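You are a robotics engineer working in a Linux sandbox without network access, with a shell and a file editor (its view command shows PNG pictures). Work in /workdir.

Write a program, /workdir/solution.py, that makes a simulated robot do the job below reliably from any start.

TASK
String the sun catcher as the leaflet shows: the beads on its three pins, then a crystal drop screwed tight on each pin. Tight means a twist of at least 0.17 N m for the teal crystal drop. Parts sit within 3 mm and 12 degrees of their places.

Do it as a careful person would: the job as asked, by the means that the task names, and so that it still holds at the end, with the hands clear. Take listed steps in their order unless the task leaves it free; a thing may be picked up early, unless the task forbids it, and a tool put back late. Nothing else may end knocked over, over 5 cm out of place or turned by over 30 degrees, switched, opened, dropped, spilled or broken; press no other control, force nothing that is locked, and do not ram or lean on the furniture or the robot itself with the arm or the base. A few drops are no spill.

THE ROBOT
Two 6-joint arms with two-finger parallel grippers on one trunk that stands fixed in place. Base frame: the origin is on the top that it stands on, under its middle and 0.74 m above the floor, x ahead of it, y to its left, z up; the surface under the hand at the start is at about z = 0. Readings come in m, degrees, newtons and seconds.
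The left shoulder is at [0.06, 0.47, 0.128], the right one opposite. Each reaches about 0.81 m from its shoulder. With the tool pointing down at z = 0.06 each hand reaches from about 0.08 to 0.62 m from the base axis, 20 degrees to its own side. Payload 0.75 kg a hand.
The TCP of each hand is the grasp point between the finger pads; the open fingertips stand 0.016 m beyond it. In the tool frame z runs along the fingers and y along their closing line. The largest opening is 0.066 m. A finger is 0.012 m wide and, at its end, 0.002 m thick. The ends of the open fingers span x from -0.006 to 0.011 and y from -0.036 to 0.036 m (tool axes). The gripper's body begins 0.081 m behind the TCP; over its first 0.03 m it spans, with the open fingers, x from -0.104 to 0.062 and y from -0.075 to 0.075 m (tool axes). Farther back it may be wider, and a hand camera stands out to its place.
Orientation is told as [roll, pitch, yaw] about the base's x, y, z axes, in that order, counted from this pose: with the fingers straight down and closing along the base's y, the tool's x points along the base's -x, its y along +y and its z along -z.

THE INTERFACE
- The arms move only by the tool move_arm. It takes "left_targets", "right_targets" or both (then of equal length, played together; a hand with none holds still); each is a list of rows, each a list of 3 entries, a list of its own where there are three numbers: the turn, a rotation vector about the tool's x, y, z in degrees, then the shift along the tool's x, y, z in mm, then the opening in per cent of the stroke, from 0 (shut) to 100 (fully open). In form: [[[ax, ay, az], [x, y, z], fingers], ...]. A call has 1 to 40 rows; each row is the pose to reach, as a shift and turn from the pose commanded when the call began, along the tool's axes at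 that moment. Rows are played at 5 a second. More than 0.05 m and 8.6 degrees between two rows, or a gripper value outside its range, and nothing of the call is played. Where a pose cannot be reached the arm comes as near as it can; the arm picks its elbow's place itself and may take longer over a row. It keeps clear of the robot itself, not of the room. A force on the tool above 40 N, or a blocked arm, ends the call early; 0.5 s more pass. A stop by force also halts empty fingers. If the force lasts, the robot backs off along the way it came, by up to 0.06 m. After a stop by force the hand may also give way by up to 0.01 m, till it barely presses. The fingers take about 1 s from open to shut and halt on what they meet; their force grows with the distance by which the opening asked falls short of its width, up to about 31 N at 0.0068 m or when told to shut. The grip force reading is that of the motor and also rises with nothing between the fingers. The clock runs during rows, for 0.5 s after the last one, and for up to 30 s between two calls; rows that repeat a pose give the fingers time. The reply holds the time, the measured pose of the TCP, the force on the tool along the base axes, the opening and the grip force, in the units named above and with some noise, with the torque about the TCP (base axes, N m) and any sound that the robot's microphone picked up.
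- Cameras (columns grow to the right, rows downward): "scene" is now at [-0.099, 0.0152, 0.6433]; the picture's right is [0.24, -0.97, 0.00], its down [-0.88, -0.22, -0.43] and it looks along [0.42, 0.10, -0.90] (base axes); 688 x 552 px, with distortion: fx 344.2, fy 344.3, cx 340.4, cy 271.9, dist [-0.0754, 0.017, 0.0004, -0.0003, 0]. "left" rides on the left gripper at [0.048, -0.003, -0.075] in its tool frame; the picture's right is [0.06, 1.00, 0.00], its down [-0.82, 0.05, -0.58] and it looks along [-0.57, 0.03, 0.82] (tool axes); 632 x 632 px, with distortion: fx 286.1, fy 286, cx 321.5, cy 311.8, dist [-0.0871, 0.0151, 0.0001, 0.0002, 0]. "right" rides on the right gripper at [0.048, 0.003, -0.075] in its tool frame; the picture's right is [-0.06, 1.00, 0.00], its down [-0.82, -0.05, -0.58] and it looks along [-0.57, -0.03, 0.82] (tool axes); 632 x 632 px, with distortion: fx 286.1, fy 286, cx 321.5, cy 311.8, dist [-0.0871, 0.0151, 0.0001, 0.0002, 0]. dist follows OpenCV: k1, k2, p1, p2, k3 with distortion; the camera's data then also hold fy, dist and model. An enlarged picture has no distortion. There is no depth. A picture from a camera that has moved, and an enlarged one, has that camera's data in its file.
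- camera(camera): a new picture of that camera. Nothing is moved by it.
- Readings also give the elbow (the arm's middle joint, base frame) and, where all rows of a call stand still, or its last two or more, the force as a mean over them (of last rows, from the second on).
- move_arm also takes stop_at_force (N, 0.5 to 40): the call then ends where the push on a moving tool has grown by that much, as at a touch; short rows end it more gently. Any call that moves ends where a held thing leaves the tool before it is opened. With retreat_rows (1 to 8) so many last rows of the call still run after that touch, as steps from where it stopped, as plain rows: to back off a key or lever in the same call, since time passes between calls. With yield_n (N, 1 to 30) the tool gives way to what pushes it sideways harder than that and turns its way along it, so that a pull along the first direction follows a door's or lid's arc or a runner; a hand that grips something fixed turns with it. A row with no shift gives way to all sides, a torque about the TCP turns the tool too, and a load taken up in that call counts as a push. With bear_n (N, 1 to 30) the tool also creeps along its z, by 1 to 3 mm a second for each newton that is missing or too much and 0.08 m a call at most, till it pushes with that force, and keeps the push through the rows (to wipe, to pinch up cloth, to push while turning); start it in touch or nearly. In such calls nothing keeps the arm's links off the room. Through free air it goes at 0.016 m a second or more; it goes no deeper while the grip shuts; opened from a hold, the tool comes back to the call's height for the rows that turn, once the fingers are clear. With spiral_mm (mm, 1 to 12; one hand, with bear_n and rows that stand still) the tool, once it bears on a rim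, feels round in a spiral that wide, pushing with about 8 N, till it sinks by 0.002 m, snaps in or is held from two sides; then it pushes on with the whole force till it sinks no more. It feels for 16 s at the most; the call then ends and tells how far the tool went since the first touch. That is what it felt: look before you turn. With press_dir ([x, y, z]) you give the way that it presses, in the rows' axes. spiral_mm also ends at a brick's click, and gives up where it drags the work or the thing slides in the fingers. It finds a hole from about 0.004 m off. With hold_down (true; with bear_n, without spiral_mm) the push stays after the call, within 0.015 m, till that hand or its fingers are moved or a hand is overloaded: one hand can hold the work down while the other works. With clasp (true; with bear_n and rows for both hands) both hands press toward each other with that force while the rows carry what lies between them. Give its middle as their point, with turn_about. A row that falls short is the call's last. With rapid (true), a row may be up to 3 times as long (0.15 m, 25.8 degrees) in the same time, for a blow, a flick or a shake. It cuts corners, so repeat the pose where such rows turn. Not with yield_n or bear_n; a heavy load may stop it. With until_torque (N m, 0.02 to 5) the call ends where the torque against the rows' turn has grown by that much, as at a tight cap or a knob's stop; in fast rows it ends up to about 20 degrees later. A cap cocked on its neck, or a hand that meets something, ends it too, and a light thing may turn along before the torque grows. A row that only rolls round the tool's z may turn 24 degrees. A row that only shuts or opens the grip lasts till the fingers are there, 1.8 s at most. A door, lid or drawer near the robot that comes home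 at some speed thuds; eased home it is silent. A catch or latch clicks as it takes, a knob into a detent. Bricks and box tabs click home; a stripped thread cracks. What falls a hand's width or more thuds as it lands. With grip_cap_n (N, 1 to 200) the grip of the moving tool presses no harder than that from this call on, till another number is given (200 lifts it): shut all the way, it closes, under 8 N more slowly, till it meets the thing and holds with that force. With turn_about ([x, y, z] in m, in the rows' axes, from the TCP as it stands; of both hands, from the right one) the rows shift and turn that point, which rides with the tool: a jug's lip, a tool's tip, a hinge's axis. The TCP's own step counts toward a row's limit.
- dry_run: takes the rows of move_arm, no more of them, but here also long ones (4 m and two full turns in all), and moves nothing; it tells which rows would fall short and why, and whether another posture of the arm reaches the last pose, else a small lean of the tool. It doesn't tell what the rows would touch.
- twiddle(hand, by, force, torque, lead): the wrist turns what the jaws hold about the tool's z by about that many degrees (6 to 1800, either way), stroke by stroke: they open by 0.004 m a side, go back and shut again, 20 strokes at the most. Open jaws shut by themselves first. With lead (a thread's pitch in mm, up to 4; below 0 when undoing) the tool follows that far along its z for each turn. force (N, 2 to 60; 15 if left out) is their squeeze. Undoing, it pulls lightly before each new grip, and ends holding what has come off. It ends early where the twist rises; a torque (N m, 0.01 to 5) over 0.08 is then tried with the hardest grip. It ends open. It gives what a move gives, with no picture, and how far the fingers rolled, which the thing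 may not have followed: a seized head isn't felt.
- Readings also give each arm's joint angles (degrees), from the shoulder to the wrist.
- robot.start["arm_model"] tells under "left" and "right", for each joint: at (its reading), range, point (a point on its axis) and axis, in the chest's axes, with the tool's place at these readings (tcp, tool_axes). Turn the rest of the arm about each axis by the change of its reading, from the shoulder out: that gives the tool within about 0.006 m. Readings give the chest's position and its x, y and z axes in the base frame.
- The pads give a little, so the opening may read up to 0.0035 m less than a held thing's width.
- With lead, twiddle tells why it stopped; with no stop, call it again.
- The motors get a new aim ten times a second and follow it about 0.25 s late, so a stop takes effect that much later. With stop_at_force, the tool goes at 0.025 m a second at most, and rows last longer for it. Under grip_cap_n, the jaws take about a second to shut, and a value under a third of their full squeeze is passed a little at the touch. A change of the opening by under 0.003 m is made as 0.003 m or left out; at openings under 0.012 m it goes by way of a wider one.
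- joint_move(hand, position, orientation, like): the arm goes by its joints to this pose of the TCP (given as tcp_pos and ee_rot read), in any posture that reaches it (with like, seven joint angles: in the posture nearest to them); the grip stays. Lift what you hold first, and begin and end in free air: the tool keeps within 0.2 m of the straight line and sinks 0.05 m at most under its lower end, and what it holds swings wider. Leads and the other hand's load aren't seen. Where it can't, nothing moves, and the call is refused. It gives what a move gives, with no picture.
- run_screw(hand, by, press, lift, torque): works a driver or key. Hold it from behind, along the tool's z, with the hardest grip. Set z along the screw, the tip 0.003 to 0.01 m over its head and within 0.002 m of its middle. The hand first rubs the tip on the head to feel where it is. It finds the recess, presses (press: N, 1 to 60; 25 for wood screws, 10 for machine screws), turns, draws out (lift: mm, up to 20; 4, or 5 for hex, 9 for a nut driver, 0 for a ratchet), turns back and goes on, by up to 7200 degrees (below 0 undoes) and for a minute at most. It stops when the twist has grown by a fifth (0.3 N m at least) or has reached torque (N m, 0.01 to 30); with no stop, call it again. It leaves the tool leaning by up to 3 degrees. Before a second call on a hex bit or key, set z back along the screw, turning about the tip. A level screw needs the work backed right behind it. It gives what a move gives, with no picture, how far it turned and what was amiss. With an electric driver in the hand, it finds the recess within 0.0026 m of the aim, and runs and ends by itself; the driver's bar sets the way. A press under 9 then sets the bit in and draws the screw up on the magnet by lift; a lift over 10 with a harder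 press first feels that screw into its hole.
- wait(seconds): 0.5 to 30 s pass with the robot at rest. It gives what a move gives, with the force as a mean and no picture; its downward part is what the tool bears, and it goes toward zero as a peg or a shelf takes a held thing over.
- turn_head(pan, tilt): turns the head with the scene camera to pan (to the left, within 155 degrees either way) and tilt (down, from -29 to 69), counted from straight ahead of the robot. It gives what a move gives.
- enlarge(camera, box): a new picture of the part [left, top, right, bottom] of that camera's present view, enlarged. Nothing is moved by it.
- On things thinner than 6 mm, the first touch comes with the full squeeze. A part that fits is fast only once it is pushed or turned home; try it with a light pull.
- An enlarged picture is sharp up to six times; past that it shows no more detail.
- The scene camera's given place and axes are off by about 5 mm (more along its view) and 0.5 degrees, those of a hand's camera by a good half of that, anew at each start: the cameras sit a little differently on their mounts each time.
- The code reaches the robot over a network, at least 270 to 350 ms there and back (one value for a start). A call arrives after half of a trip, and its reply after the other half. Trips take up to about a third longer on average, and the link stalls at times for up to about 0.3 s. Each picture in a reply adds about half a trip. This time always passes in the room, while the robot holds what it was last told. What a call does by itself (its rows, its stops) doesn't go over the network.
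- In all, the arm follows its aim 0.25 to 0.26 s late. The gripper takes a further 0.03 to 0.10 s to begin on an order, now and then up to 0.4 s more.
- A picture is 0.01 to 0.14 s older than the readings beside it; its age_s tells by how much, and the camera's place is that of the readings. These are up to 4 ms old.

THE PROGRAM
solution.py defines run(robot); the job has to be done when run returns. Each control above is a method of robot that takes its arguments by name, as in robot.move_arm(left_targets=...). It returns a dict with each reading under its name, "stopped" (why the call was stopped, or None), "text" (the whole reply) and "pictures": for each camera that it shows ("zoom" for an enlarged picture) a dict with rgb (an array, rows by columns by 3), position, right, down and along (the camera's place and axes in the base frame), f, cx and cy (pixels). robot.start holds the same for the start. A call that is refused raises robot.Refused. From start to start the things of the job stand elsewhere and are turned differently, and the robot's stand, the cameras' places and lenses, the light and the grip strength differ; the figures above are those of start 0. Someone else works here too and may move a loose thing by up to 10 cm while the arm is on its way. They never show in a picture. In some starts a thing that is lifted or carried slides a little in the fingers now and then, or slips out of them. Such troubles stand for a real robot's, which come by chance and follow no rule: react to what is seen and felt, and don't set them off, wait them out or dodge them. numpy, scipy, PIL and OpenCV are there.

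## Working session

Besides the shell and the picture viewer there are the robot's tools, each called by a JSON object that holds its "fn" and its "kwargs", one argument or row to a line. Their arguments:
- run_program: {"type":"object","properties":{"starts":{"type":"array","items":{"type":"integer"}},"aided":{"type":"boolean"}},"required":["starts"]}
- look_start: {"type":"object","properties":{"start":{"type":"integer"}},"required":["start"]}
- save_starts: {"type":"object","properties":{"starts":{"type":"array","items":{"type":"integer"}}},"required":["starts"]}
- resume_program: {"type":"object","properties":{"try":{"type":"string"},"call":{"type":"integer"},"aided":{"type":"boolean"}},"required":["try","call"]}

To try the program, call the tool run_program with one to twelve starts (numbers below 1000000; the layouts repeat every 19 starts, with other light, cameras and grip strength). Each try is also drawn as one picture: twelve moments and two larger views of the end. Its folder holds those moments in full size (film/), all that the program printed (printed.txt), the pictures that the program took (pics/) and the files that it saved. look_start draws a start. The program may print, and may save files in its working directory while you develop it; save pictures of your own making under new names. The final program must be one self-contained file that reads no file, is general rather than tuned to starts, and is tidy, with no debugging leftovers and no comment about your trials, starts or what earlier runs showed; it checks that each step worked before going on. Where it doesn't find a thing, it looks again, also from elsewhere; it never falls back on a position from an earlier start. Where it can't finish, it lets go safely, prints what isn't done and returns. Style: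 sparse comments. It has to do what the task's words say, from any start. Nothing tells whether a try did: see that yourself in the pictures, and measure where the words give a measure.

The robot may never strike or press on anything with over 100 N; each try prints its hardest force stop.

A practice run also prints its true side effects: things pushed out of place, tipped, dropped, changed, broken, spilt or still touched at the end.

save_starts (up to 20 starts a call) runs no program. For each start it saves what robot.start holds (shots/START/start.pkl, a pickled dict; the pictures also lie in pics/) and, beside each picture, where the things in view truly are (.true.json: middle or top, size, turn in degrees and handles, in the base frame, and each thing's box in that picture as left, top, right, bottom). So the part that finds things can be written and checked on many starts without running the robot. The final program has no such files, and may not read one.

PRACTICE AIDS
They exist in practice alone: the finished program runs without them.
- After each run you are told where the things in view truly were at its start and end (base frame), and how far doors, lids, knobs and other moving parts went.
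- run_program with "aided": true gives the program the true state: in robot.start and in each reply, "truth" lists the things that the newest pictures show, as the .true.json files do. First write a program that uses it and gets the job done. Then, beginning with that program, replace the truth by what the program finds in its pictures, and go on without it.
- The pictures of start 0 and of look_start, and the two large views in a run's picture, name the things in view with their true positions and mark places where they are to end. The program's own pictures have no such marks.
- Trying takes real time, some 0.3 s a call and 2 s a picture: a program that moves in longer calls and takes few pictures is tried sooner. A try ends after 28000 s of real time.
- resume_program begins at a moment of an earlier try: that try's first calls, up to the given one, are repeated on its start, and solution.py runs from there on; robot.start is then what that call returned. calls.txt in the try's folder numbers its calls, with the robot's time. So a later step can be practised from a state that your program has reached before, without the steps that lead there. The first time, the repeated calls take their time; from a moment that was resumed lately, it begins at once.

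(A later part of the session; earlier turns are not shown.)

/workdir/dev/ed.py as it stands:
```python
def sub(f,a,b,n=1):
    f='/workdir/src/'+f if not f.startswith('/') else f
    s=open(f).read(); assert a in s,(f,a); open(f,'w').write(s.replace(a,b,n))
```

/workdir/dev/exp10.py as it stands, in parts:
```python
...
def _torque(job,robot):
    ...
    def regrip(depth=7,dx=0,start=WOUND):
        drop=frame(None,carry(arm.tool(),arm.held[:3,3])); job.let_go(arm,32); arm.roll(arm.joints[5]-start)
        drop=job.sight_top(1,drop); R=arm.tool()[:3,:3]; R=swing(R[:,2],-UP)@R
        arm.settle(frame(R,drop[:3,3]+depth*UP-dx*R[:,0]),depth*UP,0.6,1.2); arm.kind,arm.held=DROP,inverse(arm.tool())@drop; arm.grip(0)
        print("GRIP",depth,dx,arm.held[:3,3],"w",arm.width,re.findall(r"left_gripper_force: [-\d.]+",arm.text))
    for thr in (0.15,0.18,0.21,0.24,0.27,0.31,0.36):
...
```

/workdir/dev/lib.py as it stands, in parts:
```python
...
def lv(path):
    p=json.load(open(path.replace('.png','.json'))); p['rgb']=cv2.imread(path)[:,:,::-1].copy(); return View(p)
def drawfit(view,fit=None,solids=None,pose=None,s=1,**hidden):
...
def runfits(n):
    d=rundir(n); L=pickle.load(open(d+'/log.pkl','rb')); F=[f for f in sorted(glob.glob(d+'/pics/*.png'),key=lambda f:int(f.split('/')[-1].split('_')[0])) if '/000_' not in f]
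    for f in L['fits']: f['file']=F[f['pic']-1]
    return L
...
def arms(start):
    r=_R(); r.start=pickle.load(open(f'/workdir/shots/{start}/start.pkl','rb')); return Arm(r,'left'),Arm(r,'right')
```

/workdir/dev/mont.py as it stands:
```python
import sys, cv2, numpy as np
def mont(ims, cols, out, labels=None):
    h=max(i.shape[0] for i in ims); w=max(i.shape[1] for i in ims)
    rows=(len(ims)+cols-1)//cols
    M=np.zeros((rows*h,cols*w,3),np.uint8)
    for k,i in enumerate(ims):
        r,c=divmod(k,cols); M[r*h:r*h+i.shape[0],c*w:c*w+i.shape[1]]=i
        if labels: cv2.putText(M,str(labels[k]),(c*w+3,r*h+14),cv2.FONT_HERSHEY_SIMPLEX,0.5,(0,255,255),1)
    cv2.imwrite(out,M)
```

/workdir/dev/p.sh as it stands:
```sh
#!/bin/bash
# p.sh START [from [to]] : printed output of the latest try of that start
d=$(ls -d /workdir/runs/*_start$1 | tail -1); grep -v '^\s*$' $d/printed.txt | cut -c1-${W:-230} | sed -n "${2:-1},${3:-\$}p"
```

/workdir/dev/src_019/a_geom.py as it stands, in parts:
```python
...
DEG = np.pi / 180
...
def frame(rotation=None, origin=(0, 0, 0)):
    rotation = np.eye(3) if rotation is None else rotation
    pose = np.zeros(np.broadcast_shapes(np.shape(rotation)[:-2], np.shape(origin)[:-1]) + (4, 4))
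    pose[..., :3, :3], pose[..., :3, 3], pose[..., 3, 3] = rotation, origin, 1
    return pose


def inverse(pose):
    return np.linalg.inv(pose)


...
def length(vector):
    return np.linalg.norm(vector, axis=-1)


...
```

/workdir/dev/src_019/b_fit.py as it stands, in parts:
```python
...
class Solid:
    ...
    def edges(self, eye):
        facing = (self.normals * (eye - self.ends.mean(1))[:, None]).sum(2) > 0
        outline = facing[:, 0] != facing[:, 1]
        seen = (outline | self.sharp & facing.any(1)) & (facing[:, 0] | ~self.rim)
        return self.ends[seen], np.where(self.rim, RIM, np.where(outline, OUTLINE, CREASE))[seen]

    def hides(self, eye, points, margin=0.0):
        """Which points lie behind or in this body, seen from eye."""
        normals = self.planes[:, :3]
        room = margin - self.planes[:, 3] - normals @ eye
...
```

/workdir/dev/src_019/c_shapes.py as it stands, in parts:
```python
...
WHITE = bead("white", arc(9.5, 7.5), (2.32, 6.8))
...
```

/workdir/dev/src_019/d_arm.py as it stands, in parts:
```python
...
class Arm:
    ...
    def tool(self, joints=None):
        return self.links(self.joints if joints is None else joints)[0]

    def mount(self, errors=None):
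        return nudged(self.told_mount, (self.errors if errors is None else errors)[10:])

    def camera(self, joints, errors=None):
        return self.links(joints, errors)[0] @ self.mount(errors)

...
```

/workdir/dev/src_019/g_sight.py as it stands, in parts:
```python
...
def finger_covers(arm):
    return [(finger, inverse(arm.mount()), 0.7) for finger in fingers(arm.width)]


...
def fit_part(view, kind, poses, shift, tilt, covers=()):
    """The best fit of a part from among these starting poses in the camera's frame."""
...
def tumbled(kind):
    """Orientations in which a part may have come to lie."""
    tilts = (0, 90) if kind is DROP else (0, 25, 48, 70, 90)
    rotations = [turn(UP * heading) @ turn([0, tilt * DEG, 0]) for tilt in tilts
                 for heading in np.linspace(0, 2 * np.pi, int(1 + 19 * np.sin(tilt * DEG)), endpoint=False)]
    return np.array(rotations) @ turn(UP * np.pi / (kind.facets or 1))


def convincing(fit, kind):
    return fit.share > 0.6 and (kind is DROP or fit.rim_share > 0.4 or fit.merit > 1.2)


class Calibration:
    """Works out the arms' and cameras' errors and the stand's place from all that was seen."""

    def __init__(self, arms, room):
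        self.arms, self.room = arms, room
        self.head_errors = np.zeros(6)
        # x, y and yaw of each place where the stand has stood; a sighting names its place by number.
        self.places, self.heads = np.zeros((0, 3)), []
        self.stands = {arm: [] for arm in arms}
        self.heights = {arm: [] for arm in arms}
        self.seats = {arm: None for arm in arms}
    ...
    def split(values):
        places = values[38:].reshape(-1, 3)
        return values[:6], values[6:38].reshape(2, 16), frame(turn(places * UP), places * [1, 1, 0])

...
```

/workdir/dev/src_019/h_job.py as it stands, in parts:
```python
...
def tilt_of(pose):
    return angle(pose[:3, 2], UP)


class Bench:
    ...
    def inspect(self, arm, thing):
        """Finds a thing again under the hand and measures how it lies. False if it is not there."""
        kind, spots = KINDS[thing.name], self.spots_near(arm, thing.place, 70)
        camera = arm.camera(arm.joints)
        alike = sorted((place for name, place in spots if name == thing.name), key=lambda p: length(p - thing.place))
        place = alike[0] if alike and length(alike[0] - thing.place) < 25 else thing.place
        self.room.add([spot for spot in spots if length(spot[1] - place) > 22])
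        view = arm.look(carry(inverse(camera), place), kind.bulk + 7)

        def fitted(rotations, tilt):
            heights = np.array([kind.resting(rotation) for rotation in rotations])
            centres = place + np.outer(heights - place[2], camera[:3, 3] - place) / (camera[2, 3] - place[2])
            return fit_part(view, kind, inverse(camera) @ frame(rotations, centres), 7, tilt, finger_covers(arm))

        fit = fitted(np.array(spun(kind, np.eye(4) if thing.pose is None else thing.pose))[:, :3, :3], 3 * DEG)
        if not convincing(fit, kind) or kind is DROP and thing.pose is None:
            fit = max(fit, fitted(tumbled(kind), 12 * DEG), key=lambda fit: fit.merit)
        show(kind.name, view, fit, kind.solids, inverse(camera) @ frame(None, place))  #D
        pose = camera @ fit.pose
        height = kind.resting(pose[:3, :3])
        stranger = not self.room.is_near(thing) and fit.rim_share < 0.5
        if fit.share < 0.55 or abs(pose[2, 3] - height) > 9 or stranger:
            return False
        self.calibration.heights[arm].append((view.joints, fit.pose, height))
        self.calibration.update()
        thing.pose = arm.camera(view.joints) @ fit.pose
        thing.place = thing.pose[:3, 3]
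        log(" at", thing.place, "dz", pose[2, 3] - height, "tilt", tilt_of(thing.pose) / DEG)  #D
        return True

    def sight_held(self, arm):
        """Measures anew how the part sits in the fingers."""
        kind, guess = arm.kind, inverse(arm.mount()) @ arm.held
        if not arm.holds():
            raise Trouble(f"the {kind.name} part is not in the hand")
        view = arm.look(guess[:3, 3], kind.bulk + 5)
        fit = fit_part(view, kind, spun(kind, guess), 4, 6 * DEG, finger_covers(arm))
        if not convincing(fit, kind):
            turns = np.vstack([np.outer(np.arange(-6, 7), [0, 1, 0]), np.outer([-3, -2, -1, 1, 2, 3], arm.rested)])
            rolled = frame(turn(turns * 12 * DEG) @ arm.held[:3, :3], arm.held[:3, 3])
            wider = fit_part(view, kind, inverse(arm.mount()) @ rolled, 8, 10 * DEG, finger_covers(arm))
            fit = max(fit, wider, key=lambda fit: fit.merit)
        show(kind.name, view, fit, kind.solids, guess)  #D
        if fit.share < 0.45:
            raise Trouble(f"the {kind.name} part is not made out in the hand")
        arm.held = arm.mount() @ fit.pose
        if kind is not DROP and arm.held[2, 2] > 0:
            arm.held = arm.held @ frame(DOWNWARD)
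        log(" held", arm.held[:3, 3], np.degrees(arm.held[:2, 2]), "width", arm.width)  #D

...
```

```bash
cd /workdir && for s in 7 10; do echo "== $s"; W=900 dev/p.sh $s | grep -E "TWIST|THR|BITES|GRIP|TWIDDLE|Trouble|Traceback|^0\.[0-9]" | sed 's/# [0-9]* top teal.*//; s/left_gripper_force: //' | cut -c1-420; done
```

```text
== 7
0.16 0.22 0.25 0.32 0.28 
TWIST pin 1 0.28 idle 0.07 t 299.7
GRIP 7 0 [-0.5  0.1  7. ] w 18.8 ['26.3']
THR 0.15 stop -0.23 the left arm was stopped: stopped in row 3 (left hand): the torque grew by the amount asked; the commanded pose is now the measured one ', 0.0, 1.0]]\nhead pan, tilt: [4.9, 60.0]\nstopped in row 3 (left hand): the torque grew by the amount asked; the commanded pose is now the measured one'
GRIP 7 0 [ 0.3 -0.4  7.1] w 18.8 ['26.3']
THR 0.18 stop -0.31 the left arm was stopped: stopped in row 3 (left hand): the torque grew by the amount asked; the commanded pose is now the measured one ', 0.0, 1.0]]\nhead pan, tilt: [4.9, 60.0]\nstopped in row 3 (left hand): the torque grew by the amount asked; the commanded pose is now the measured one'
GRIP 7 0 [-0.  -0.3  7.1] w 18.8 ['26.1']
THR 0.21 stop -0.3 the left arm was stopped: stopped in row 3 (left hand): the torque grew by the amount asked; the commanded pose is now the measured one ', 0.0, 1.0]]\nhead pan, tilt: [4.9, 60.0]\nstopped in row 3 (left hand): the torque grew by the amount asked; the commanded pose is now the measured one'
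GRIP 7 0 [0.  0.3 6.8] w 18.8 ['25.8']
THR 0.24 stop -0.32 the left arm was stopped: stopped in row 3 (left hand): the torque grew by the amount asked; the commanded pose is now the measured one ', 0.0, 1.0]]\nhead pan, tilt: [4.9, 60.0]\nstopped in row 3 (left hand): the torque grew by the amount asked; the commanded pose is now the measured one'
GRIP 7 0 [ 0.3 -0.1  7.2] w 18.8 ['25.9']
THR 0.27 stop -0.33 the left arm was stopped: stopped in row 4 (left hand): the torque grew by the amount asked; the commanded pose is now the measured one ', 0.0, 1.0]]\nhead pan, tilt: [4.9, 60.0]\nstopped in row 4 (left hand): the torque grew by the amount asked; the commanded pose is now the measured one'
GRIP 7 0 [0.5 0.3 7.1] w 18.8 ['26.0']
THR 0.31 no stop 0.39
GRIP 7 0 [-0.1  0.1  7.1] w 18.8 ['26.0']
THR 0.36 no stop 0.39
GRIP 0 0 [-0.1 -0.4  0.8] w 17.6 ['25.8']
BITES 0 0 [0.48, 0.5, 0.44, 0.38, 0.44, 0.5, 0.29] mean 0.425
GRIP 3 0 [0.1 0.2 2.3] w 18.8 ['25.7']
BITES 3 0 [0.27, 0.24, 0.23, 0.21, 0.22, 0.28, 0.25] mean 0.238
GRIP 11 0 [-0.4 -0.4 10.5] w 18.8 ['26.2']
BITES 11 0 [0.24, 0.21, 0.23, 0.2, 0.19, 0.25, 0.19] mean 0.212
GRIP 13 0 [-0.3  0.3 12.4] w 18.8 ['26.0']
BITES 13 0 [0.24, 0.25, 0.17, 0.17, 0.23, 0.27, 0.23] mean 0.220
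GRIP 7 3 [2.9 0.1 7.5] w 18.8 ['26.1']
BITES 7 3 [0.29, 0.26, 0.26, 0.21, 0.25, 0.32, 0.29] mean 0.265
GRIP 7 -1 [-0.7  0.3  6.7] w 18.8 ['25.9']
BITES 7 -1 [0.34, 0.33, 0.28, 0.27, 0.31, 0.32, 0.27] mean 0.297
GRIP 7 0 [0.4 0.2 7.2] w 18.8 ['25.6']
BITES 7 0 [0.35, 0.29, 0.23, 0.23, 0.3, 0.35, 0.27] mean 0.278
GRIP 0 3 [ 2.6 -0.1  0.4] w 17.4 ['25.9']
BITES 0 3 [0.51, 0.47, 0.45, 0.39, 0.41, 0.47, 0.45] mean 0.440
GRIP -4 3 [ 2.9  0.4 -3.9] w 16.0 ['26.2']
BITES -4 3 [0.17, 0.22, 0.18, 0.19, 0.23, 0.29, 0.21] mean 0.220
GRIP 7 0 [-0.1 -0.5  6.7] w 18.5 ['25.8']
TWIDDLE 0.2 the twist at the wrist rose to the torque asked for ['time_s: 618.7', 'left_ft_force: [-0.5, 0.3, -0.1]', 'left_mean force: [0.15, -0.29, -0.06]', 'left_moment: [0.02, -0.01, -0.04]', 'left_width: 0.0657', '0.1', 'fingers rolled: 0.0', 'strokes: 2', 'stopped: the twist at the wrist rose to the torque asked for']
TWIDDLE 0.3 the twist at the wrist rose to the torque asked for ['time_s: 637.5', 'left_ft_force: [0.4, 1.2, -0.5]', 'left_mean force: [-0.33, 0.71, -0.99]', 'left_moment: [-0.05, -0.05, -0.05]', 'left_width: 0.0463', '0.0', 'fingers rolled: 7.0', 'strokes: 2', 'stopped: the twist at the wrist rose to the torque asked for']
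== 10
0.22 0.27 0.23 0.31 
TWIST pin 1 0.27 idle 0.07 t 290.3
GRIP 7 0 [-0.5  0.3  7.6] w 18.5 ['27.7']
THR 0.15 stop -0.3 the left arm was stopped: stopped in row 3 (left hand): the torque grew by the amount asked; the commanded pose is now the measured one ', 0.0, 1.0]]\nhead pan, tilt: [5.1, 60.1]\nstopped in row 3 (left hand): the torque grew by the amount asked; the commanded pose is now the measured one'
GRIP 7 0 [ 0.4 -0.   7.5] w 18.5 ['27.8']
THR 0.18 stop -0.37 the left arm was stopped: stopped in row 3 (left hand): the torque grew by the amount asked; the commanded pose is now the measured one ', 0.0, 1.0]]\nhead pan, tilt: [5.1, 60.1]\nstopped in row 3 (left hand): the torque grew by the amount asked; the commanded pose is now the measured one'
GRIP 7 0 [0.3 0.  7.2] w 18.5 ['28.6']
THR 0.21 stop -0.31 the left arm was stopped: stopped in row 3 (left hand): the torque grew by the amount asked; the commanded pose is now the measured one ', 0.0, 1.0]]\nhead pan, tilt: [5.1, 60.1]\nstopped in row 3 (left hand): the torque grew by the amount asked; the commanded pose is now the measured one'
GRIP 7 0 [0.  0.  7.1] w 18.5 ['28.2']
THR 0.24 stop -0.34 the left arm was stopped: stopped in row 3 (left hand): the torque grew by the amount asked; the commanded pose is now the measured one ', 0.0, 1.0]]\nhead pan, tilt: [5.1, 60.1]\nstopped in row 3 (left hand): the torque grew by the amount asked; the commanded pose is now the measured one'
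GRIP 7 0 [-0.1  0.1  7.2] w 18.5 ['28.3']
THR 0.27 stop -0.04 the left arm was stopped: stopped in row 8 (left hand): the torque grew by the amount asked; the commanded pose is now the measured one ', 0.0, 1.0]]\nhead pan, tilt: [5.1, 60.1]\nstopped in row 8 (left hand): the torque grew by the amount asked; the commanded pose is now the measured one'
GRIP 7 0 [ 0.6 -0.2  7.3] w 18.5 ['27.6']
THR 0.31 stop -0.18 the left arm was stopped: stopped in row 10 (left hand): the torque grew by the amount asked; the commanded pose is now the measured one ' 0.0, 1.0]]\nhead pan, tilt: [5.1, 60.1]\nstopped in row 10 (left hand): the torque grew by the amount asked; the commanded pose is now the measured one'
GRIP 7 0 [-0.5 -0.2  7.3] w 18.5 ['27.5']
THR 0.36 no stop 0.39
GRIP 0 0 [-0.9  0.4  0.1] w 17.5 ['28.0']
BITES 0 0 [0.46, 0.46, 0.38, 0.5, 0.52, 0.46, 0.46] mean 0.463
GRIP 3 0 [ 0.1 -0.6  3.4] w 18.5 ['28.2']
BITES 3 0 [0.24, 0.2, 0.22, 0.27, 0.3, 0.23, 0.21] mean 0.238
GRIP 11 0 [-0.2  0.2 10.9] w 18.5 ['27.4']
BITES 11 0 [0.21, 0.18, 0.22, 0.24, 0.23, 0.24, 0.19] mean 0.217
GRIP 13 0 [ 0.5 -0.3 12.6] w 18.5 ['28.6']
BITES 13 0 [0.21, 0.18, 0.21, 0.23, 0.23, 0.23, 0.21] mean 0.215
GRIP 7 3 [3.  0.2 6.3] w 18.5 ['27.7']
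BITES 7 3 [0.31, 0.17, 0.3, 0.3, 0.3, 0.21, 0.27] mean 0.258
GRIP 7 -1 [-0.7  0.2  7.4] w 18.5 ['28.0']
BITES 7 -1 [0.22, 0.21, 0.22, 0.32, 0.28, 0.25, 0.23] mean 0.252
GRIP 7 0 [0.3 0.4 6.3] w 18.5 ['27.9']
BITES 7 0 [0.29, 0.19, 0.26, 0.38, 0.35, 0.28, 0.25] mean 0.285
GRIP 0 3 [ 3.4 -0.3 -0.5] w 17.3 ['28.1']
BITES 0 3 [0.45, 0.51, 0.4, 0.51, 0.52, 0.51, 0.44] mean 0.482
GRIP -4 3 [ 3.   0.5 -4.1] w 16.0 ['28.7']
BITES -4 3 [0.24, 0.16, 0.23, 0.24, 0.24, 0.25, 0.26] mean 0.230
GRIP 7 0 [-0.3  0.1  7.8] w 18.700000000000003 ['28.2']
TWIDDLE 0.2 the twist at the wrist rose to the torque asked for ['time_s: 601.9', 'left_ft_force: [0.8, -1.1, 1.0]', 'left_mean force: [0.2, -0.28, 0.34]', 'left_moment: [0.09, 0.01, -0.04]', 'left_width: 0.066', '0.1', 'fingers rolled: 0.0', 'strokes: 2', 'stopped: the twist at the wrist rose to the torque asked for']
TWIDDLE 0.3 the twist at the wrist rose to the torque asked for ['time_s: 644.4', 'left_ft_force: [1.4, -0.9, 0.4]', 'left_mean force: [0.29, -0.78, 0.37]', 'left_moment: [0.1, 0.01, 0.04]', 'left_width: 0.066', '0.1', 'fingers rolled: 20.0', 'strokes: 2', 'stopped: the twist at the wrist rose to the torque asked for']
```

```bash
cd /workdir && f(){ W=${4:-170} dev/p.sh $1 | grep -B$2 -A$3 "Trouble: [^t]\|Trouble: the [lw]" | grep -v "^stand change\|head sh" | sed -E 's/^(map \[[^]]*\]).*/\1/'; }; echo == 19; f 19 3 8; echo == 24; f 24 2 7; echo == 21; f 21 7 5
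```

```text
== 19
plan teal [281.4 -78.2  10.3] right 19.61 36.0 [  42.1   10.8  125.3   72.    36.8 -112.8] t 1270.6
  # 169 teal sh 0.95 rim 0.00 m 1.29 n 627 [5.4 6.2 3.6] [-90.1   9.8   1.4]
 at [274.8 -75.8  13. ] dz 5.92 tilt 90.06
Trouble: neither hand can get at a teal part.
map [236.  109.2]
plan teal [274.8 -75.8  13. ] right 20.13 36.0 [ 42.7  10.8 123.5  66.5  38.5  70.8] t 1285.2
  # 171 teal sh 0.88 rim 0.00 m 1.22 n 751 [-1.3 -0.2 -5. ] [89.9  1.7 -8.4]
 at [275.8 -77.6  11.8] dz 3.04 tilt 90.04
plan teal [275.8 -77.6  11.8] right 19.71 36.0 [ 42.6  10.6 123.9  67.2  38.   70.4] t 1292.9
 take True [ 2.5 -0.2 10.1] t 1299.6
== 24
  # 30 top white sh 0.94 rim 1.00 m 1.28 n 138 [-0.8  0.8  0.2] [-1.  -0.1 -0.1]
 top [-0.3 -1.   0.3] 0.5
Trouble: neither hand can get at a orange part.
map [287.5 158.9]
plan orange [301.9 394.2   8. ] left 0.05 40.0 [ 17.2  -8.9 135.8   0.6  53.6   1.7] t 208.2
  # 32 orange sh 0.97 rim 0.31 m 1.46 n 759 [-1.  -0.7 -3.6] [-0.1  5.8 -8.8]
 at [302.7 391.7  10.5] dz 1.06 tilt 0.25
plan orange [302.7 391.7  10.5] left 0.0 40.0 [ 17.7  -8.8 135.4   0.6  53.9   2.1] t 214.1
--
dry left hand would fall short: row 3, 4, 5, 6 (row 3: the arm would meet the robot's body; short by 0.009 m and 1.0 degrees; no clear
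dry left hand would fall short: row 3, 4, 5, 6 (row 3: the arm would meet the robot's body; short by 0.013 m and 4.0 degrees; no clear
Trouble: neither hand can get at a gold part.
map [287.6 158.7]
dry left hand would fall short: row 4, 6 (row 4: the arm would meet the robot's body; short by 0.009 m and 0.0 degrees; no clear postu
dry left hand would fall short: row 4, 6 (row 4: the arm would meet the robot's body; short by 0.017 m and 0.0 degrees; no clear postu
dry left hand would fall short: row 4, 5, 6 (row 4: the arm would meet the robot's body; short by 0.023 m and 0.0 degrees; no clear po
dry left hand would fall short: row 4, 5, 6 (row 4: the arm would meet the robot's body; short by 0.039 m and 1.0 degrees; no clear po
== 21
plan white [ 551.2 -201.3    4.9] right 15.0 35.0 [ 27.9  47.1  49.5   2.3  81.9 115.1] t 811.7
 take True [ 2.1  0.2 10.4] t 822.7
  # 128 white sh 0.60 rim 1.00 m 0.89 n 137 [0.2 0.1 0.3] [-0.5 -6.3 10.2]
 held [ 1.8  0.2 10.5] [ 1.2 -0.1] width 17.0
put white True [100. 120.  10.] 4.35 [ 85.1  57.6  29.    3.1  91.  142.4]
  # 129 white sh 0.79 rim 1.00 m 0.98 n 158 [-0.1 -1.6  2.9] [ 1.9 -0.2 -0.1]
 held [ 1.4  0.1 13.8] [-0.7  0. ] width 17.0
Trouble: a pose is out of the right arm's reach.
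put white True [100.  90.  10.] 1.93 [ 85.4  48.   46.8   1.9  84.3 142.7]
  # 130 white sh 0.84 rim 1.00 m 1.01 n 165 [-0.  -0.   0.2] [ 0.2 -0.2 -0.1]
 held [ 1.4  0.  14. ] [-0.8  0.2] width 17.0
 down [100.   87.5   4.3] [-0.  -2.4 -3.1] 0.5 [-0.6 -7.  -1.7]
```

```bash
cd /workdir && W=170 dev/p.sh 32 | grep -B9 -A3 "Trouble: the [lw]" | grep -v "^stand change\|head sh" | sed -E 's/^(map \[[^]]*\]).*/\1/'
```

```text
 top [-0.1 -1.1  5. ] 0.06
plan white [ 74.8 -25.9   8. ] left 5.77 35.0 [ 84.3  29.3  83.4   7.1  63.1 111. ] t 178.1
  # 26 white sh 1.00 rim 0.33 m 1.07 n 218 [ 1.2 -1.  -2.3] [-50.6  -1.9 -37.2]
 at [ 72.1 -26.6   9.8] dz 0.23 tilt 53.16
dry left hand would fall short: row 6 (row 6: the arm would meet the robot's body; short by 0.004 m and 0.0 degrees; no clear posture 
plan white [ 72.1 -26.6   9.8] left 33.4 35.0 [  69.7   26.7   98.9   49.9   56.8 -107.4] t 185.6
  # 27 white sh 0.80 rim 0.56 m 0.78 n 163 [  0.5  -0.1 -12.2] [54.7 35.9 15.7]
 at [ 71.  -28.1  10.3] dz 0.86 tilt 59.16
plan white [ 71.  -28.1  10.3] left 31.62 35.0 [  69.8   27.9   96.6   48.8   59.1 -107.9] t 197.8
Trouble: the left arm was stopped: out of reach.
map [280.2  60. ]
--
  # 88 white sh 1.00 rim 0.42 m 1.07 n 209 [-2.3 -0.7  0.1] [-42.7  31.9  -6. ]
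 at [ 73.1 -26.    7.7] dz -1.81 tilt 52.22
plan white [ 73.1 -26.    7.7] left 43.04 35.0 [78.6 36.2 73.4 19.  75.9 72.7] t 601.5
 take True [ 0.8  0.4 10.6] t 615.5
  # 89 white sh 0.91 rim 0.35 m 0.91 n 166 [ 0.4 -0.8  0. ] [  0.7   6.1 -23.9]
 held [ 1.4  0.3 11.1] [ 45.4 -29. ] width 16.9
put white False [130.  30.  10.] 1.3 [ 81.6  44.8  57.6  -3.2 101.1 112.5]
  # 90 white sh 0.79 rim 0.48 m 0.79 n 145 [ 0.  -0.3  1.2] [68.1  2.9  4.5]
 held [ 1.   0.4 12.2] [ -0.4 -28.6] width 16.9
Trouble: the white part has shifted in the fingers.
put white True [160.  60.  10.] 1.53 [ 73.4  44.1  61.    3.7 103.3 -75.7]
  # 91 white sh 0.71 rim 0.44 m 0.64 n 129 [-0.1 -0.1  0.2] [ -2.5   8.3 -33.3]
 held [ 0.9  0.3 12.4] [ -9.8 -14.3] width 16.9
Trouble: the white part has shifted in the fingers.
put white True [160.  60.  10.] 0.69 [ 70.2  28.9  84.5   9.1  79.1 -82.4]
  # 92 white sh 0.90 rim 0.48 m 0.83 n 162 [ 0.1  0.1 -0.3] [-1.5 -0.7 14.2]
 held [ 1.   0.4 12.2] [ -4.8 -23.1] width 16.9
Trouble: the white part has shifted in the fingers.
put white True [160.  60.  10.] 0.57 [ 71.8  37.4  71.4   6.2  93.  -78.4]
  # 93 white sh 0.80 rim 0.44 m 0.72 n 144 [-0. -0.  0.] [ 0.1 -3.  11.4]
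 held [ 1.   0.3 12.2] [ -0.3 -27.2] width 16.9
```

```bash
cd /workdir && cat dev/fits.py | head -20; python3 -c "
import cv2,numpy as np
ims=[cv2.resize(cv2.imread('runs/019_start32/fit%03d.jpg'%n),(380,380),interpolation=cv2.INTER_AREA) for n in (26,27,88,89,90,91,94,95)]
cv2.imwrite('view/a.png',np.vstack([np.hstack(ims[:4]),np.hstack(ims[4:])]))"; W=170 dev/p.sh 32 | awk '/# 93 white/{p=1} p{print; n++} n>22{exit}'; W=170 dev/p.sh 32 | awk '/# 27 white/{p=1} p{print; n++} n>9{exit}' | cut -c1-120;  W=170 dev/p.sh 32 | grep -B6 "# 88 white" | cut -c1-150
```

```text
import sys,cv2; sys.path.insert(0,'/workdir/dev')
from mont import mont
import glob
d=sorted(glob.glob(f'/workdir/runs/*_start{sys.argv[1]}'))[-1]; ns=[]
for a in sys.argv[2:]:
    ns+=list(range(int(a.split('-')[0]),int(a.split('-')[-1])+1))
s=400 if len(ns)>4 else 560
mont([cv2.resize(cv2.imread(f'{d}/fit{n:03d}.jpg'),(s,s),interpolation=cv2.INTER_AREA) for n in ns],min(4,len(ns)) if len(ns)!=4 else 2,'/workdir/view/a.png')
  # 93 white sh 0.80 rim 0.44 m 0.72 n 144 [-0. -0.  0.] [ 0.1 -3.  11.4]
 held [ 1.   0.3 12.2] [ -0.3 -27.2] width 16.9
 down [160.8  60.3   9.8] [0.8 0.3 2.3] 0.08 [ 0.6 -1.9  6.8]
  # 94 head sh 0.98 rim 0.00 m 0.88 n 392 [ 0.9  0.9 -0.6] [-0.  0.  0.]
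stand change [-0.1 -0.   0.2] [-0. -0. -0.]
map [281.6  59.1] teal:280,202 teal:43,-73 red:354,-417 orange:237,-356 green:237,-413 green:123,-60 green:108,121 blue:157,-114 purple:355,-353 purple:341,-64 purple:298
plan white [160.8  60.3   9.8] left 0.03 35.0 [77.  19.6 97.8 -3.1 62.   2.9] t 660.8
  # 95 white sh 1.00 rim 1.00 m 1.33 n 185 [-0.8 -0.6  0.5] [ -3.1 -65.6  98.6]
 at [153.3  59.4   7.4] dz -0.27 tilt 0.13
plan white [153.3  59.4   7.4] left 0.01 35.0 [78.  19.6 98.2 -3.1 61.6  3.9] t 668.9
  # 96 white sh 1.00 rim 1.00 m 1.31 n 224 [-0.3  0.2  1.2] [  0.1 -66.9  97.8]
 at [153.   59.6   7.3] dz -0.38 tilt 0.15
plan white [153.   59.6   7.3] left 0.0 35.0 [78.  19.6 98.3 -3.1 61.5  3.9] t 673.1
 take True [ 3.  -0.3 11.3] t 683.0
  # 97 white sh 0.93 rim 1.00 m 1.21 n 199 [ 0.3  0.2 -0. ] [-0.4  0.   0. ]
 held [ 2.8  0.3 11.1] [-0.6 -0.3] width 17.3
approach 1 60.0 0.19 t 686.6
  # 98 white sh 0.69 rim 1.00 m 0.98 n 147 [-0.  -0.4  1.6] [ 1.6 -0.1 -0.1]
 held [ 2.3  0.3 12.7] [-2.2 -0.1] width 17.3
  # 99 stand sh 0.92 rim 0.00 m 0.89 n 238 [-0.3  0.3 -1.7] [ 0.2  0.1 -0.1]
 tip [281.8 113.6 113.1] [ 0.2 -0.3  0.9]
  # 100 white sh 0.66 rim 1.00 m 0.95 n 144 [ 0.1  0.  -0.2] [-0.1  0.2  0.1]
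 held [ 2.3  0.4 12.5] [-2.1 -0.4] width 17.3
  # 27 white sh 0.80 rim 0.56 m 0.78 n 163 [  0.5  -0.1 -12.2] [54.7 35.9 15.7]
 at [ 71.  -28.1  10.3] dz 0.86 tilt 59.16
plan white [ 71.  -28.1  10.3] left 31.62 35.0 [  69.8   27.9   96.6   48.8   59.1 -107.9] t 197.8
Trouble: the left arm was stopped: out of reach.
  # 28 head sh 0.96 rim 0.00 m 0.89 n 480 [ 1.2  1.  -0.6] [-0.  -0.1 -0.1]
stand change [-0.  -0.   0.1] [-0.  -0.1 -0. ]
map [280.2  60. ] teal:367,72 teal:279,203 teal:42,-73 red:354,-416 orange:446,292 orange:236,-356 green:239,287 green:2
plan white [411.4  17.4   8. ] left 0.66 35.0 [ 53.1  52.6  40.7  -3.2  86.3 -81.1] t 222.0
  # 29 white sh 1.00 rim 1.00 m 1.33 n 222 [-0.6 -0.3 -6.8] [-0.3 -0.1 -0. ]
 at [407.7  11.8  11.8] dz 5.95 tilt 0.37
dry right hand would fall short: row 4, 6 (row 4: the arm would meet the robot's body; short by 0.023 m and 0.0 degrees; no clear post
dry right hand would fall short: row 4, 6 (row 4: the arm would meet the robot's body; short by 0.022 m and 0.0 degrees; no clear post
plan white [ 71.9 -27.9   8.4] left 37.99 35.0 [  69.7   28.3   96.1   48.7   59.7 -108.1] t 583.7
  # 87 white sh 0.82 rim 0.44 m 0.87 n 166 [  0.3  -1.7 -10.3] [  7.1 133.6 -44.9]
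 at [ 71.7 -27.9   8.5] dz -0.35 tilt 16.54
plan white [ 71.7 -27.9   8.5] left 4.5 35.0 [81.  46.2 54.9 13.9 92.5 51.4] t 592.3
  # 88 white sh 1.00 rim 0.42 m 1.07 n 209 [-2.3 -0.7  0.1] [-42.7  31.9  -6. ]
```

View /workdir/view/a.png

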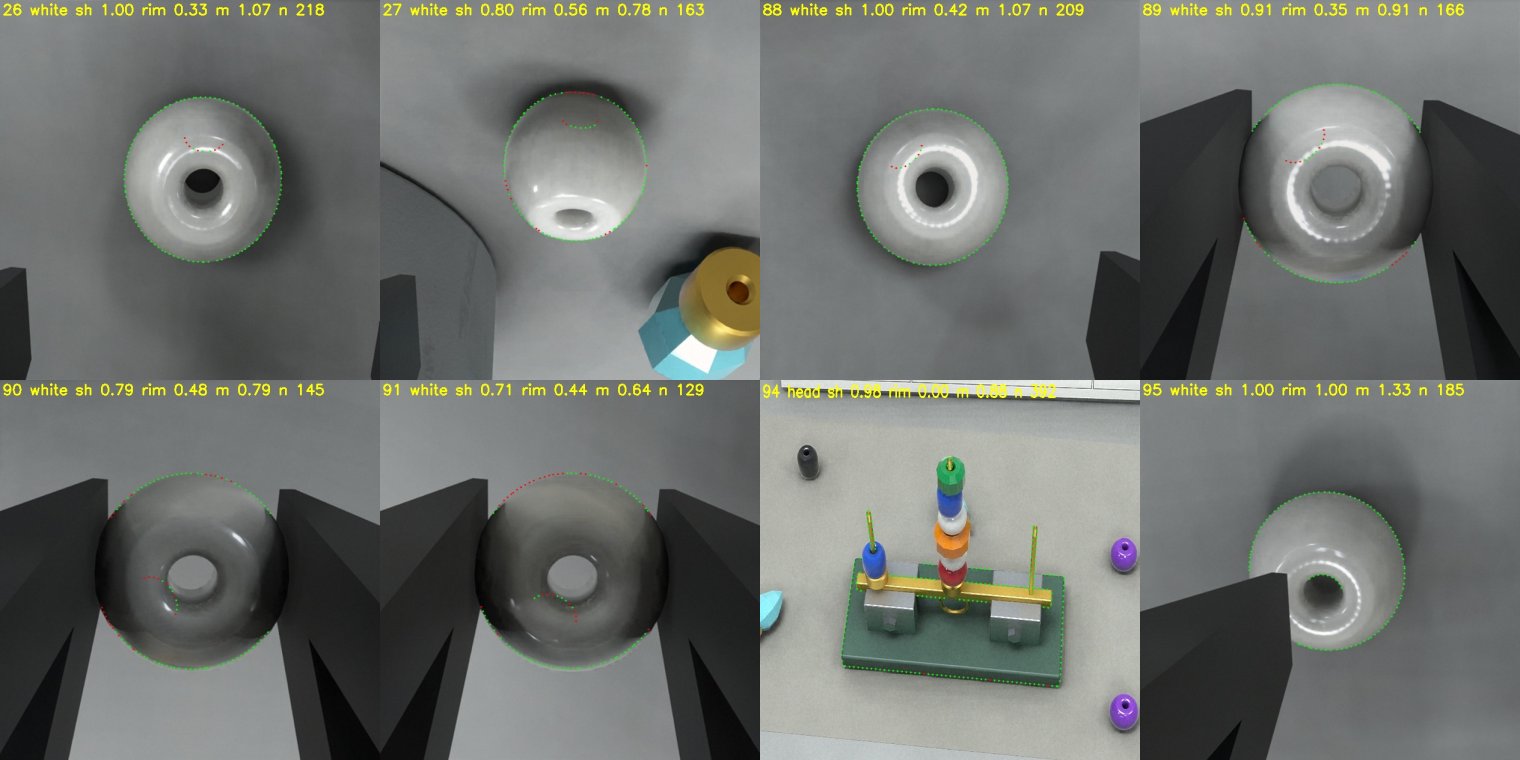

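```bash
cd /workdir && cat dev/lib.py | head -40; for r in 017 018 019; do cat runs/${r}_*/printed.txt; done | grep -E "^  # [0-9]+ (gold|red|white|blue|orange|green) " | python3 -c "
import sys,numpy as np,collections
np.set_printoptions(precision=2,suppress=True)
d=collections.defaultdict(list)
for l in sys.stdin:
    p=l.split(); d[p[2]].append([float(p[4]),float(p[6]),float(p[8])])
for k,v in d.items():
    v=np.array(v); print(k,len(v),'share',np.percentile(v[:,0],[1,5,25,50]),'rim',np.percentile(v[:,1],[1,5,10,25,50]),'merit',np.percentile(v[:,2],[1,5,25,50]))"
```

```text
import glob,sys,json,pickle
sys.path.insert(0,'/workdir/dev')
def _load(g,upto='z'):
    for f in sorted(glob.glob('/workdir/src/*.py')):
        if f.split('/')[-1][0]<=upto: exec(compile(open(f).read(),f,'exec'),g)
_load(globals())
np.set_printoptions(suppress=True,linewidth=200,precision=2)
from mont import mont
def lv(path):
    p=json.load(open(path.replace('.png','.json'))); p['rgb']=cv2.imread(path)[:,:,::-1].copy(); return View(p)
def drawfit(view,fit=None,solids=None,pose=None,s=1,**hidden):
    im=cv2.resize(view.rgb[:,:,::-1],None,fx=s,fy=s,interpolation=cv2.INTER_CUBIC).copy()
    def dot(p,c): cv2.circle(im,(int(((p[0]+.5)*s-.5)*16),int(((p[1]+.5)*s-.5)*16)),12,c,-1,cv2.LINE_AA,4)
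    if solids is not None:
        for p in edge_points(view,solids,pose,4,**hidden)[1]: dot(p,(255,0,255))
    if fit is not None and hasattr(fit,'edges'):
        P,_,_,good,_=fit.edges
        for p,g in zip(view.project(carry(fit.pose,P)),good): dot(p,(0,255,0) if g else (0,0,255))
    return im
def rundir(n): return sorted(glob.glob(f'/workdir/runs/*_start{n}'))[-1]
def runfits(n):
    d=rundir(n); L=pickle.load(open(d+'/log.pkl','rb')); F=[f for f in sorted(glob.glob(d+'/pics/*.png'),key=lambda f:int(f.split('/')[-1].split('_')[0])) if '/000_' not in f]
    for f in L['fits']: f['file']=F[f['pic']-1]
    return L
class _R: pass
def arms(start):
    r=_R(); r.start=pickle.load(open(f'/workdir/shots/{start}/start.pkl','rb')); return Arm(r,'left'),Arm(r,'right')
gold 354 share [0.92 0.95 0.98 1.  ] rim [0.   0.61 0.74 0.85 0.96] merit [1.11 1.55 1.64 1.7 ]
red 120 share [0.51 0.56 0.66 0.81] rim [0.58 0.68 0.73 0.8  0.88] merit [0.76 0.77 0.89 1.  ]
white 525 share [0.28 0.66 0.82 0.9 ] rim [0.33 0.8  1.   1.   1.  ] merit [0.31 0.86 1.03 1.17]
orange 122 share [0.88 0.93 0.97 0.98] rim [0.09 0.11 0.14 0.19 0.26] merit [1.34 1.36 1.39 1.43]
blue 378 share [0.56 0.61 0.71 0.78] rim [0. 0. 0. 0. 0.] merit [0.9  0.95 1.05 1.12]
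green 333 share [0.82 0.92 0.97 0.98] rim [0.13 0.19 0.22 0.29 0.36] merit [1.24 1.29 1.37 1.42]
```

```bash
cd /workdir && cat > /tmp/e7.py <<'E'
import sys; sys.path.insert(0,'/workdir/dev')
from ed import sub
sub('b_fit.py','''        seen = (outline | self.sharp & facing.any(1)) & (facing[:, 0] | ~self.rim)
''','''        seen = (outline | self.sharp & facing.any(1)) & (facing[:, 0] | ~self.rim)
        # Both rims show where the line of sight passes right through the hole.
        mouth = self.ends[self.rim].mean(1)
        beyond = mouth - 2 * mouth[:, 2:] * (eye - mouth) / (eye[2] - mouth[:, 2:])
        seen[self.rim] |= length(beyond) < length(mouth)
''')
sub('g_sight.py','fit.rim_share > 0.4 or','fit.rim_share > 0.6 or')
E
python3 /tmp/e7.py; cat > dev/t_bore.py <<'E'
import sys; sys.path.insert(0,'/workdir/dev')
from lib import *
L=runfits(32); F={f['n']:f for f in L['fits']}; ims=[]
arm=arms(13)[0]; arm.errors=L['errors'][0]
for n in (26,27,87,88,89,90,91,93):
    f=F[n]; v=lv(f['file']); arm.errors=f['errors'][0]; arm.width=f['widths'][0]; cam=arm.camera(f['joints']); cov=finger_covers(arm)
    if n<89:
        place=(cam@f['pose'])[:3,3]+[1,-1,0]
        up=fit_part(v,WHITE,inverse(cam)@frame(np.eye(3)[None],place),7,3*DEG,cov); tb=fit_part(v,WHITE,inverse(cam)@frame(tumbled(WHITE),place),7,12*DEG,cov)
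        print(n,'upright %.2f %.2f %.2f tilt %.0f | tumbled %.2f %.2f %.2f tilt %.0f'%(up.share,up.rim_share,up.merit,tilt_of(cam@up.pose)/DEG,tb.share,tb.rim_share,tb.merit,tilt_of(cam@tb.pose)/DEG)); fit=max(up,tb,key=lambda x:x.merit)
    else:
        R=arm.tool(F[89]['joints'])[:3,:3].T; held=frame(R,[1.2,0.3,12]); fit=fit_part(v,WHITE,[inverse(arm.mount())@held],4,6*DEG,cov)
        print(n,'%.2f %.2f %.2f'%(fit.share,fit.rim_share,fit.merit),np.degrees((arm.mount()@fit.pose)[:2,2]),np.degrees(held[:2,2]))
    ims.append(cv2.resize(drawfit(v,fit),(380,380),interpolation=cv2.INTER_AREA))
mont(ims,4,'/workdir/view/a.png')
E
python3 dev/t_bore.py
```

```text
26 upright 1.00 1.00 1.33 tilt 0 | tumbled 1.00 0.97 1.32 tilt 0
27 upright 0.87 0.50 1.00 tilt 1 | tumbled 0.84 0.62 1.01 tilt 1
87 upright 0.85 0.35 0.92 tilt 1 | tumbled 0.86 0.35 0.94 tilt 1
88 upright 1.00 1.00 1.29 tilt 1 | tumbled 1.00 1.00 1.29 tilt 1
89 0.92 0.35 0.88 [22.41 -1.57] [21.32 -0.06]
90 0.79 0.49 0.84 [20.99 -0.94] [21.32 -0.06]
91 0.72 0.63 0.72 [21.25 -0.  ] [21.32 -0.06]
93 0.79 0.48 0.78 [20.98 -0.35] [21.32 -0.06]
```

View /workdir/view/a.png

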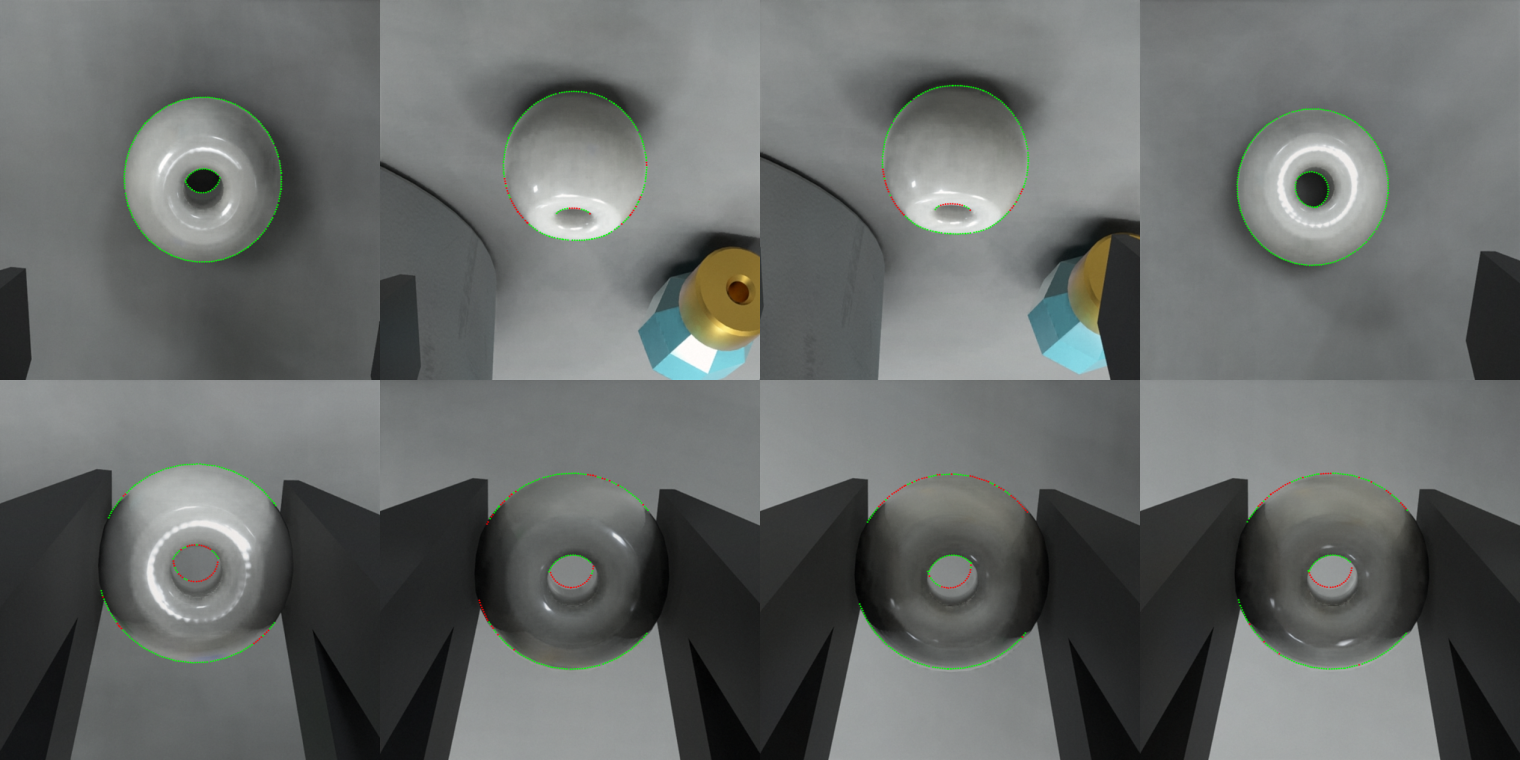

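```bash
cd /workdir && cat > /tmp/e8.py <<'E'
import sys; sys.path.insert(0,'/workdir/dev')
from ed import sub
sub('g_sight.py','''

class Calibration:''','''

def better(expected, other):
    """The fit of the expected pose, unless the other is clearly better."""
    return other if other.merit > expected.merit + 0.1 else expected


class Calibration:''')
sub('h_job.py','fit = max(fit, fitted(tumbled(kind), 12 * DEG), key=lambda fit: fit.merit)','fit = better(fit, fitted(tumbled(kind), 12 * DEG))')
sub('h_job.py','''            wider = fit_part(view, kind, inverse(arm.mount()) @ rolled, 8, 10 * DEG, finger_covers(arm))
            fit = max(fit, wider, key=lambda fit: fit.merit)
''','''            fit = better(fit, fit_part(view, kind, inverse(arm.mount()) @ rolled, 8, 10 * DEG, finger_covers(arm)))
''')
E
python3 /tmp/e8.py; W=900 dev/p.sh 24 | grep "^map" | head -4 | cut -c1-520; W=150 dev/p.sh 24 | grep -v "^dry" | grep -A12 "get at a gold" | cut -c1-150;  W=150 dev/p.sh 24 | grep -c "^dry"; W=900 dev/p.sh 19 | grep "^map" | tail -3 | cut -c1-420; python3 - <<'E'
import sys; sys.path.insert(0,'/workdir/dev')
from lib import *
for s in (24,19):
    L=runfits(s); print(s,[(f['n'],f['file'].split('/')[-1]) for f in L['fits'] if f['tag']=='head'],[f['file'].split('/')[-1] for f in L['fits'] if f['n']==169])
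E
```

```text
map [287.9 153.5] teal:434,22 teal:348,-56 teal:312,293 red:367,110 red:364,-324 orange:303,389 orange:245,-264 green:272,436 green:264,340 green:246,-321 green:209,198 blue:424,-89 blue:207,314 blue:160,160 purple:364,-261 purple:349,31 purple:307,-264 purple:241,29 gold:270,-174 gold:233,264 gold:166,397 white:439,274 white:309,-326 white:306,36 white:201,66 white:72,103 black:397,285
map [287.6 159.4] teal:434,28 teal:348,-49 teal:311,299 red:367,116 red:365,-318 orange:302,395 orange:246,-258 green:270,442 green:264,346 green:247,-315 green:209,204 blue:425,-82 blue:206,320 blue:160,165 purple:365,-254 purple:349,37 purple:308,-258 purple:241,34 gold:271,-168 gold:232,270 gold:165,402 white:439,281 white:311,-320 white:306,42 white:201,71 white:72,108 black:396,292
map [287.5 158.9] teal:434,28 teal:348,-50 teal:311,299 red:365,-318 orange:302,394 orange:246,-259 green:270,442 green:263,345 green:247,-316 green:209,203 blue:425,-83 blue:206,319 blue:160,165 purple:365,-254 purple:349,36 purple:308,-259 purple:241,34 gold:271,-169 gold:164,401 white:439,281 white:310,-320 white:306,41 white:201,71 black:396,291
map [287.6 158.7] teal:434,28 teal:348,-50 teal:311,299 red:365,-319 orange:246,-259 green:270,441 green:247,-316 green:209,203 blue:425,-83 blue:160,165 purple:365,-255 purple:349,36 purple:308,-259 purple:241,34 gold:271,-169 gold:165,401 white:439,280 white:310,-320 white:306,41 black:396,291
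Trouble: neither hand can get at a gold part.
  # 60 head sh 0.96 rim 0.00 m 0.84 n 408 [ 0.9  1.  -0.4] [ 0.  -0.   0.1]
stand change [-0.1 -0.1  0.1] [-0.1  0.1  0. ]
map [287.6 158.7] teal:434,28 teal:348,-50 teal:311,299 red:365,-319 orange:246,-259 green:270,441 green:247,-316 green:209,203 blue:425,-83 blue:160,
plan gold [164.5 401.3   8. ] left 21.23 32.0 [ 31.7 -13.  144.    1.3  71.5   0.8] t 391.4
  # 61 gold sh 1.00 rim 0.00 m 1.12 n 188 [-1.1 -1.5  2.5] [  4.5  32.  -95.5]
 at [166.7 401.9   5.3] dz -0.59 tilt 7.65
plan gold [166.7 401.9   5.3] left 19.11 32.0 [ 31.   -1.2 136.5   1.3  79.2   0.2] t 400.3
 take True [ 1.8 -0.1 14.7] t 412.0
  # 62 gold sh 0.94 rim 0.20 m 1.47 n 209 [-0.1  0.   0.5] [-6.7 -5.5 35.8]
 held [ 1.5 -0.  15. ] [33.3 -0.2] width 14.3
put gold True [220. 330.  10.] 0.85 [ 24.2   9.8 122.   14.8  82.   17.4]
  # 63 gold sh 0.94 rim 0.60 m 1.50 n 211 [ 0.   0.  -0.2] [ 0.  -0.1  0. ]
32
map [237.1 110.2] teal:285,-81 red:309,-367 orange:192,-306 green:192,-363 purple:310,-303 purple:297,-13 purple:253,-307 purple:189,-14 white:254,-368 black:347,241 black:353,136
map [236.  109.2] teal:275,-76 red:306,-368 orange:189,-307 green:190,-364 purple:307,-304 purple:295,-14 purple:250,-308 purple:188,-15 white:252,-369 black:346,240 black:353,136
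map [236.5 109.2] red:306,-368 orange:189,-307 green:190,-364 purple:307,-304 purple:295,-14 purple:250,-308 purple:188,-15 white:252,-369 black:346,240 black:353,136
24 [(1, '008_zoom.png'), (9, '042_zoom.png'), (31, '153_zoom.png'), (60, '308_zoom.png'), (151, '824_zoom.png'), (176, '1018_zoom.png'), (201, '1227_zoom.png')] ['929_zoom.png']
19 [(1, '008_zoom.png'), (9, '043_zoom.png'), (137, '696_zoom.png'), (161, '863_zoom.png'), (170, '899_zoom.png'), (192, '1065_zoom.png')] ['895_zoom.png']
```

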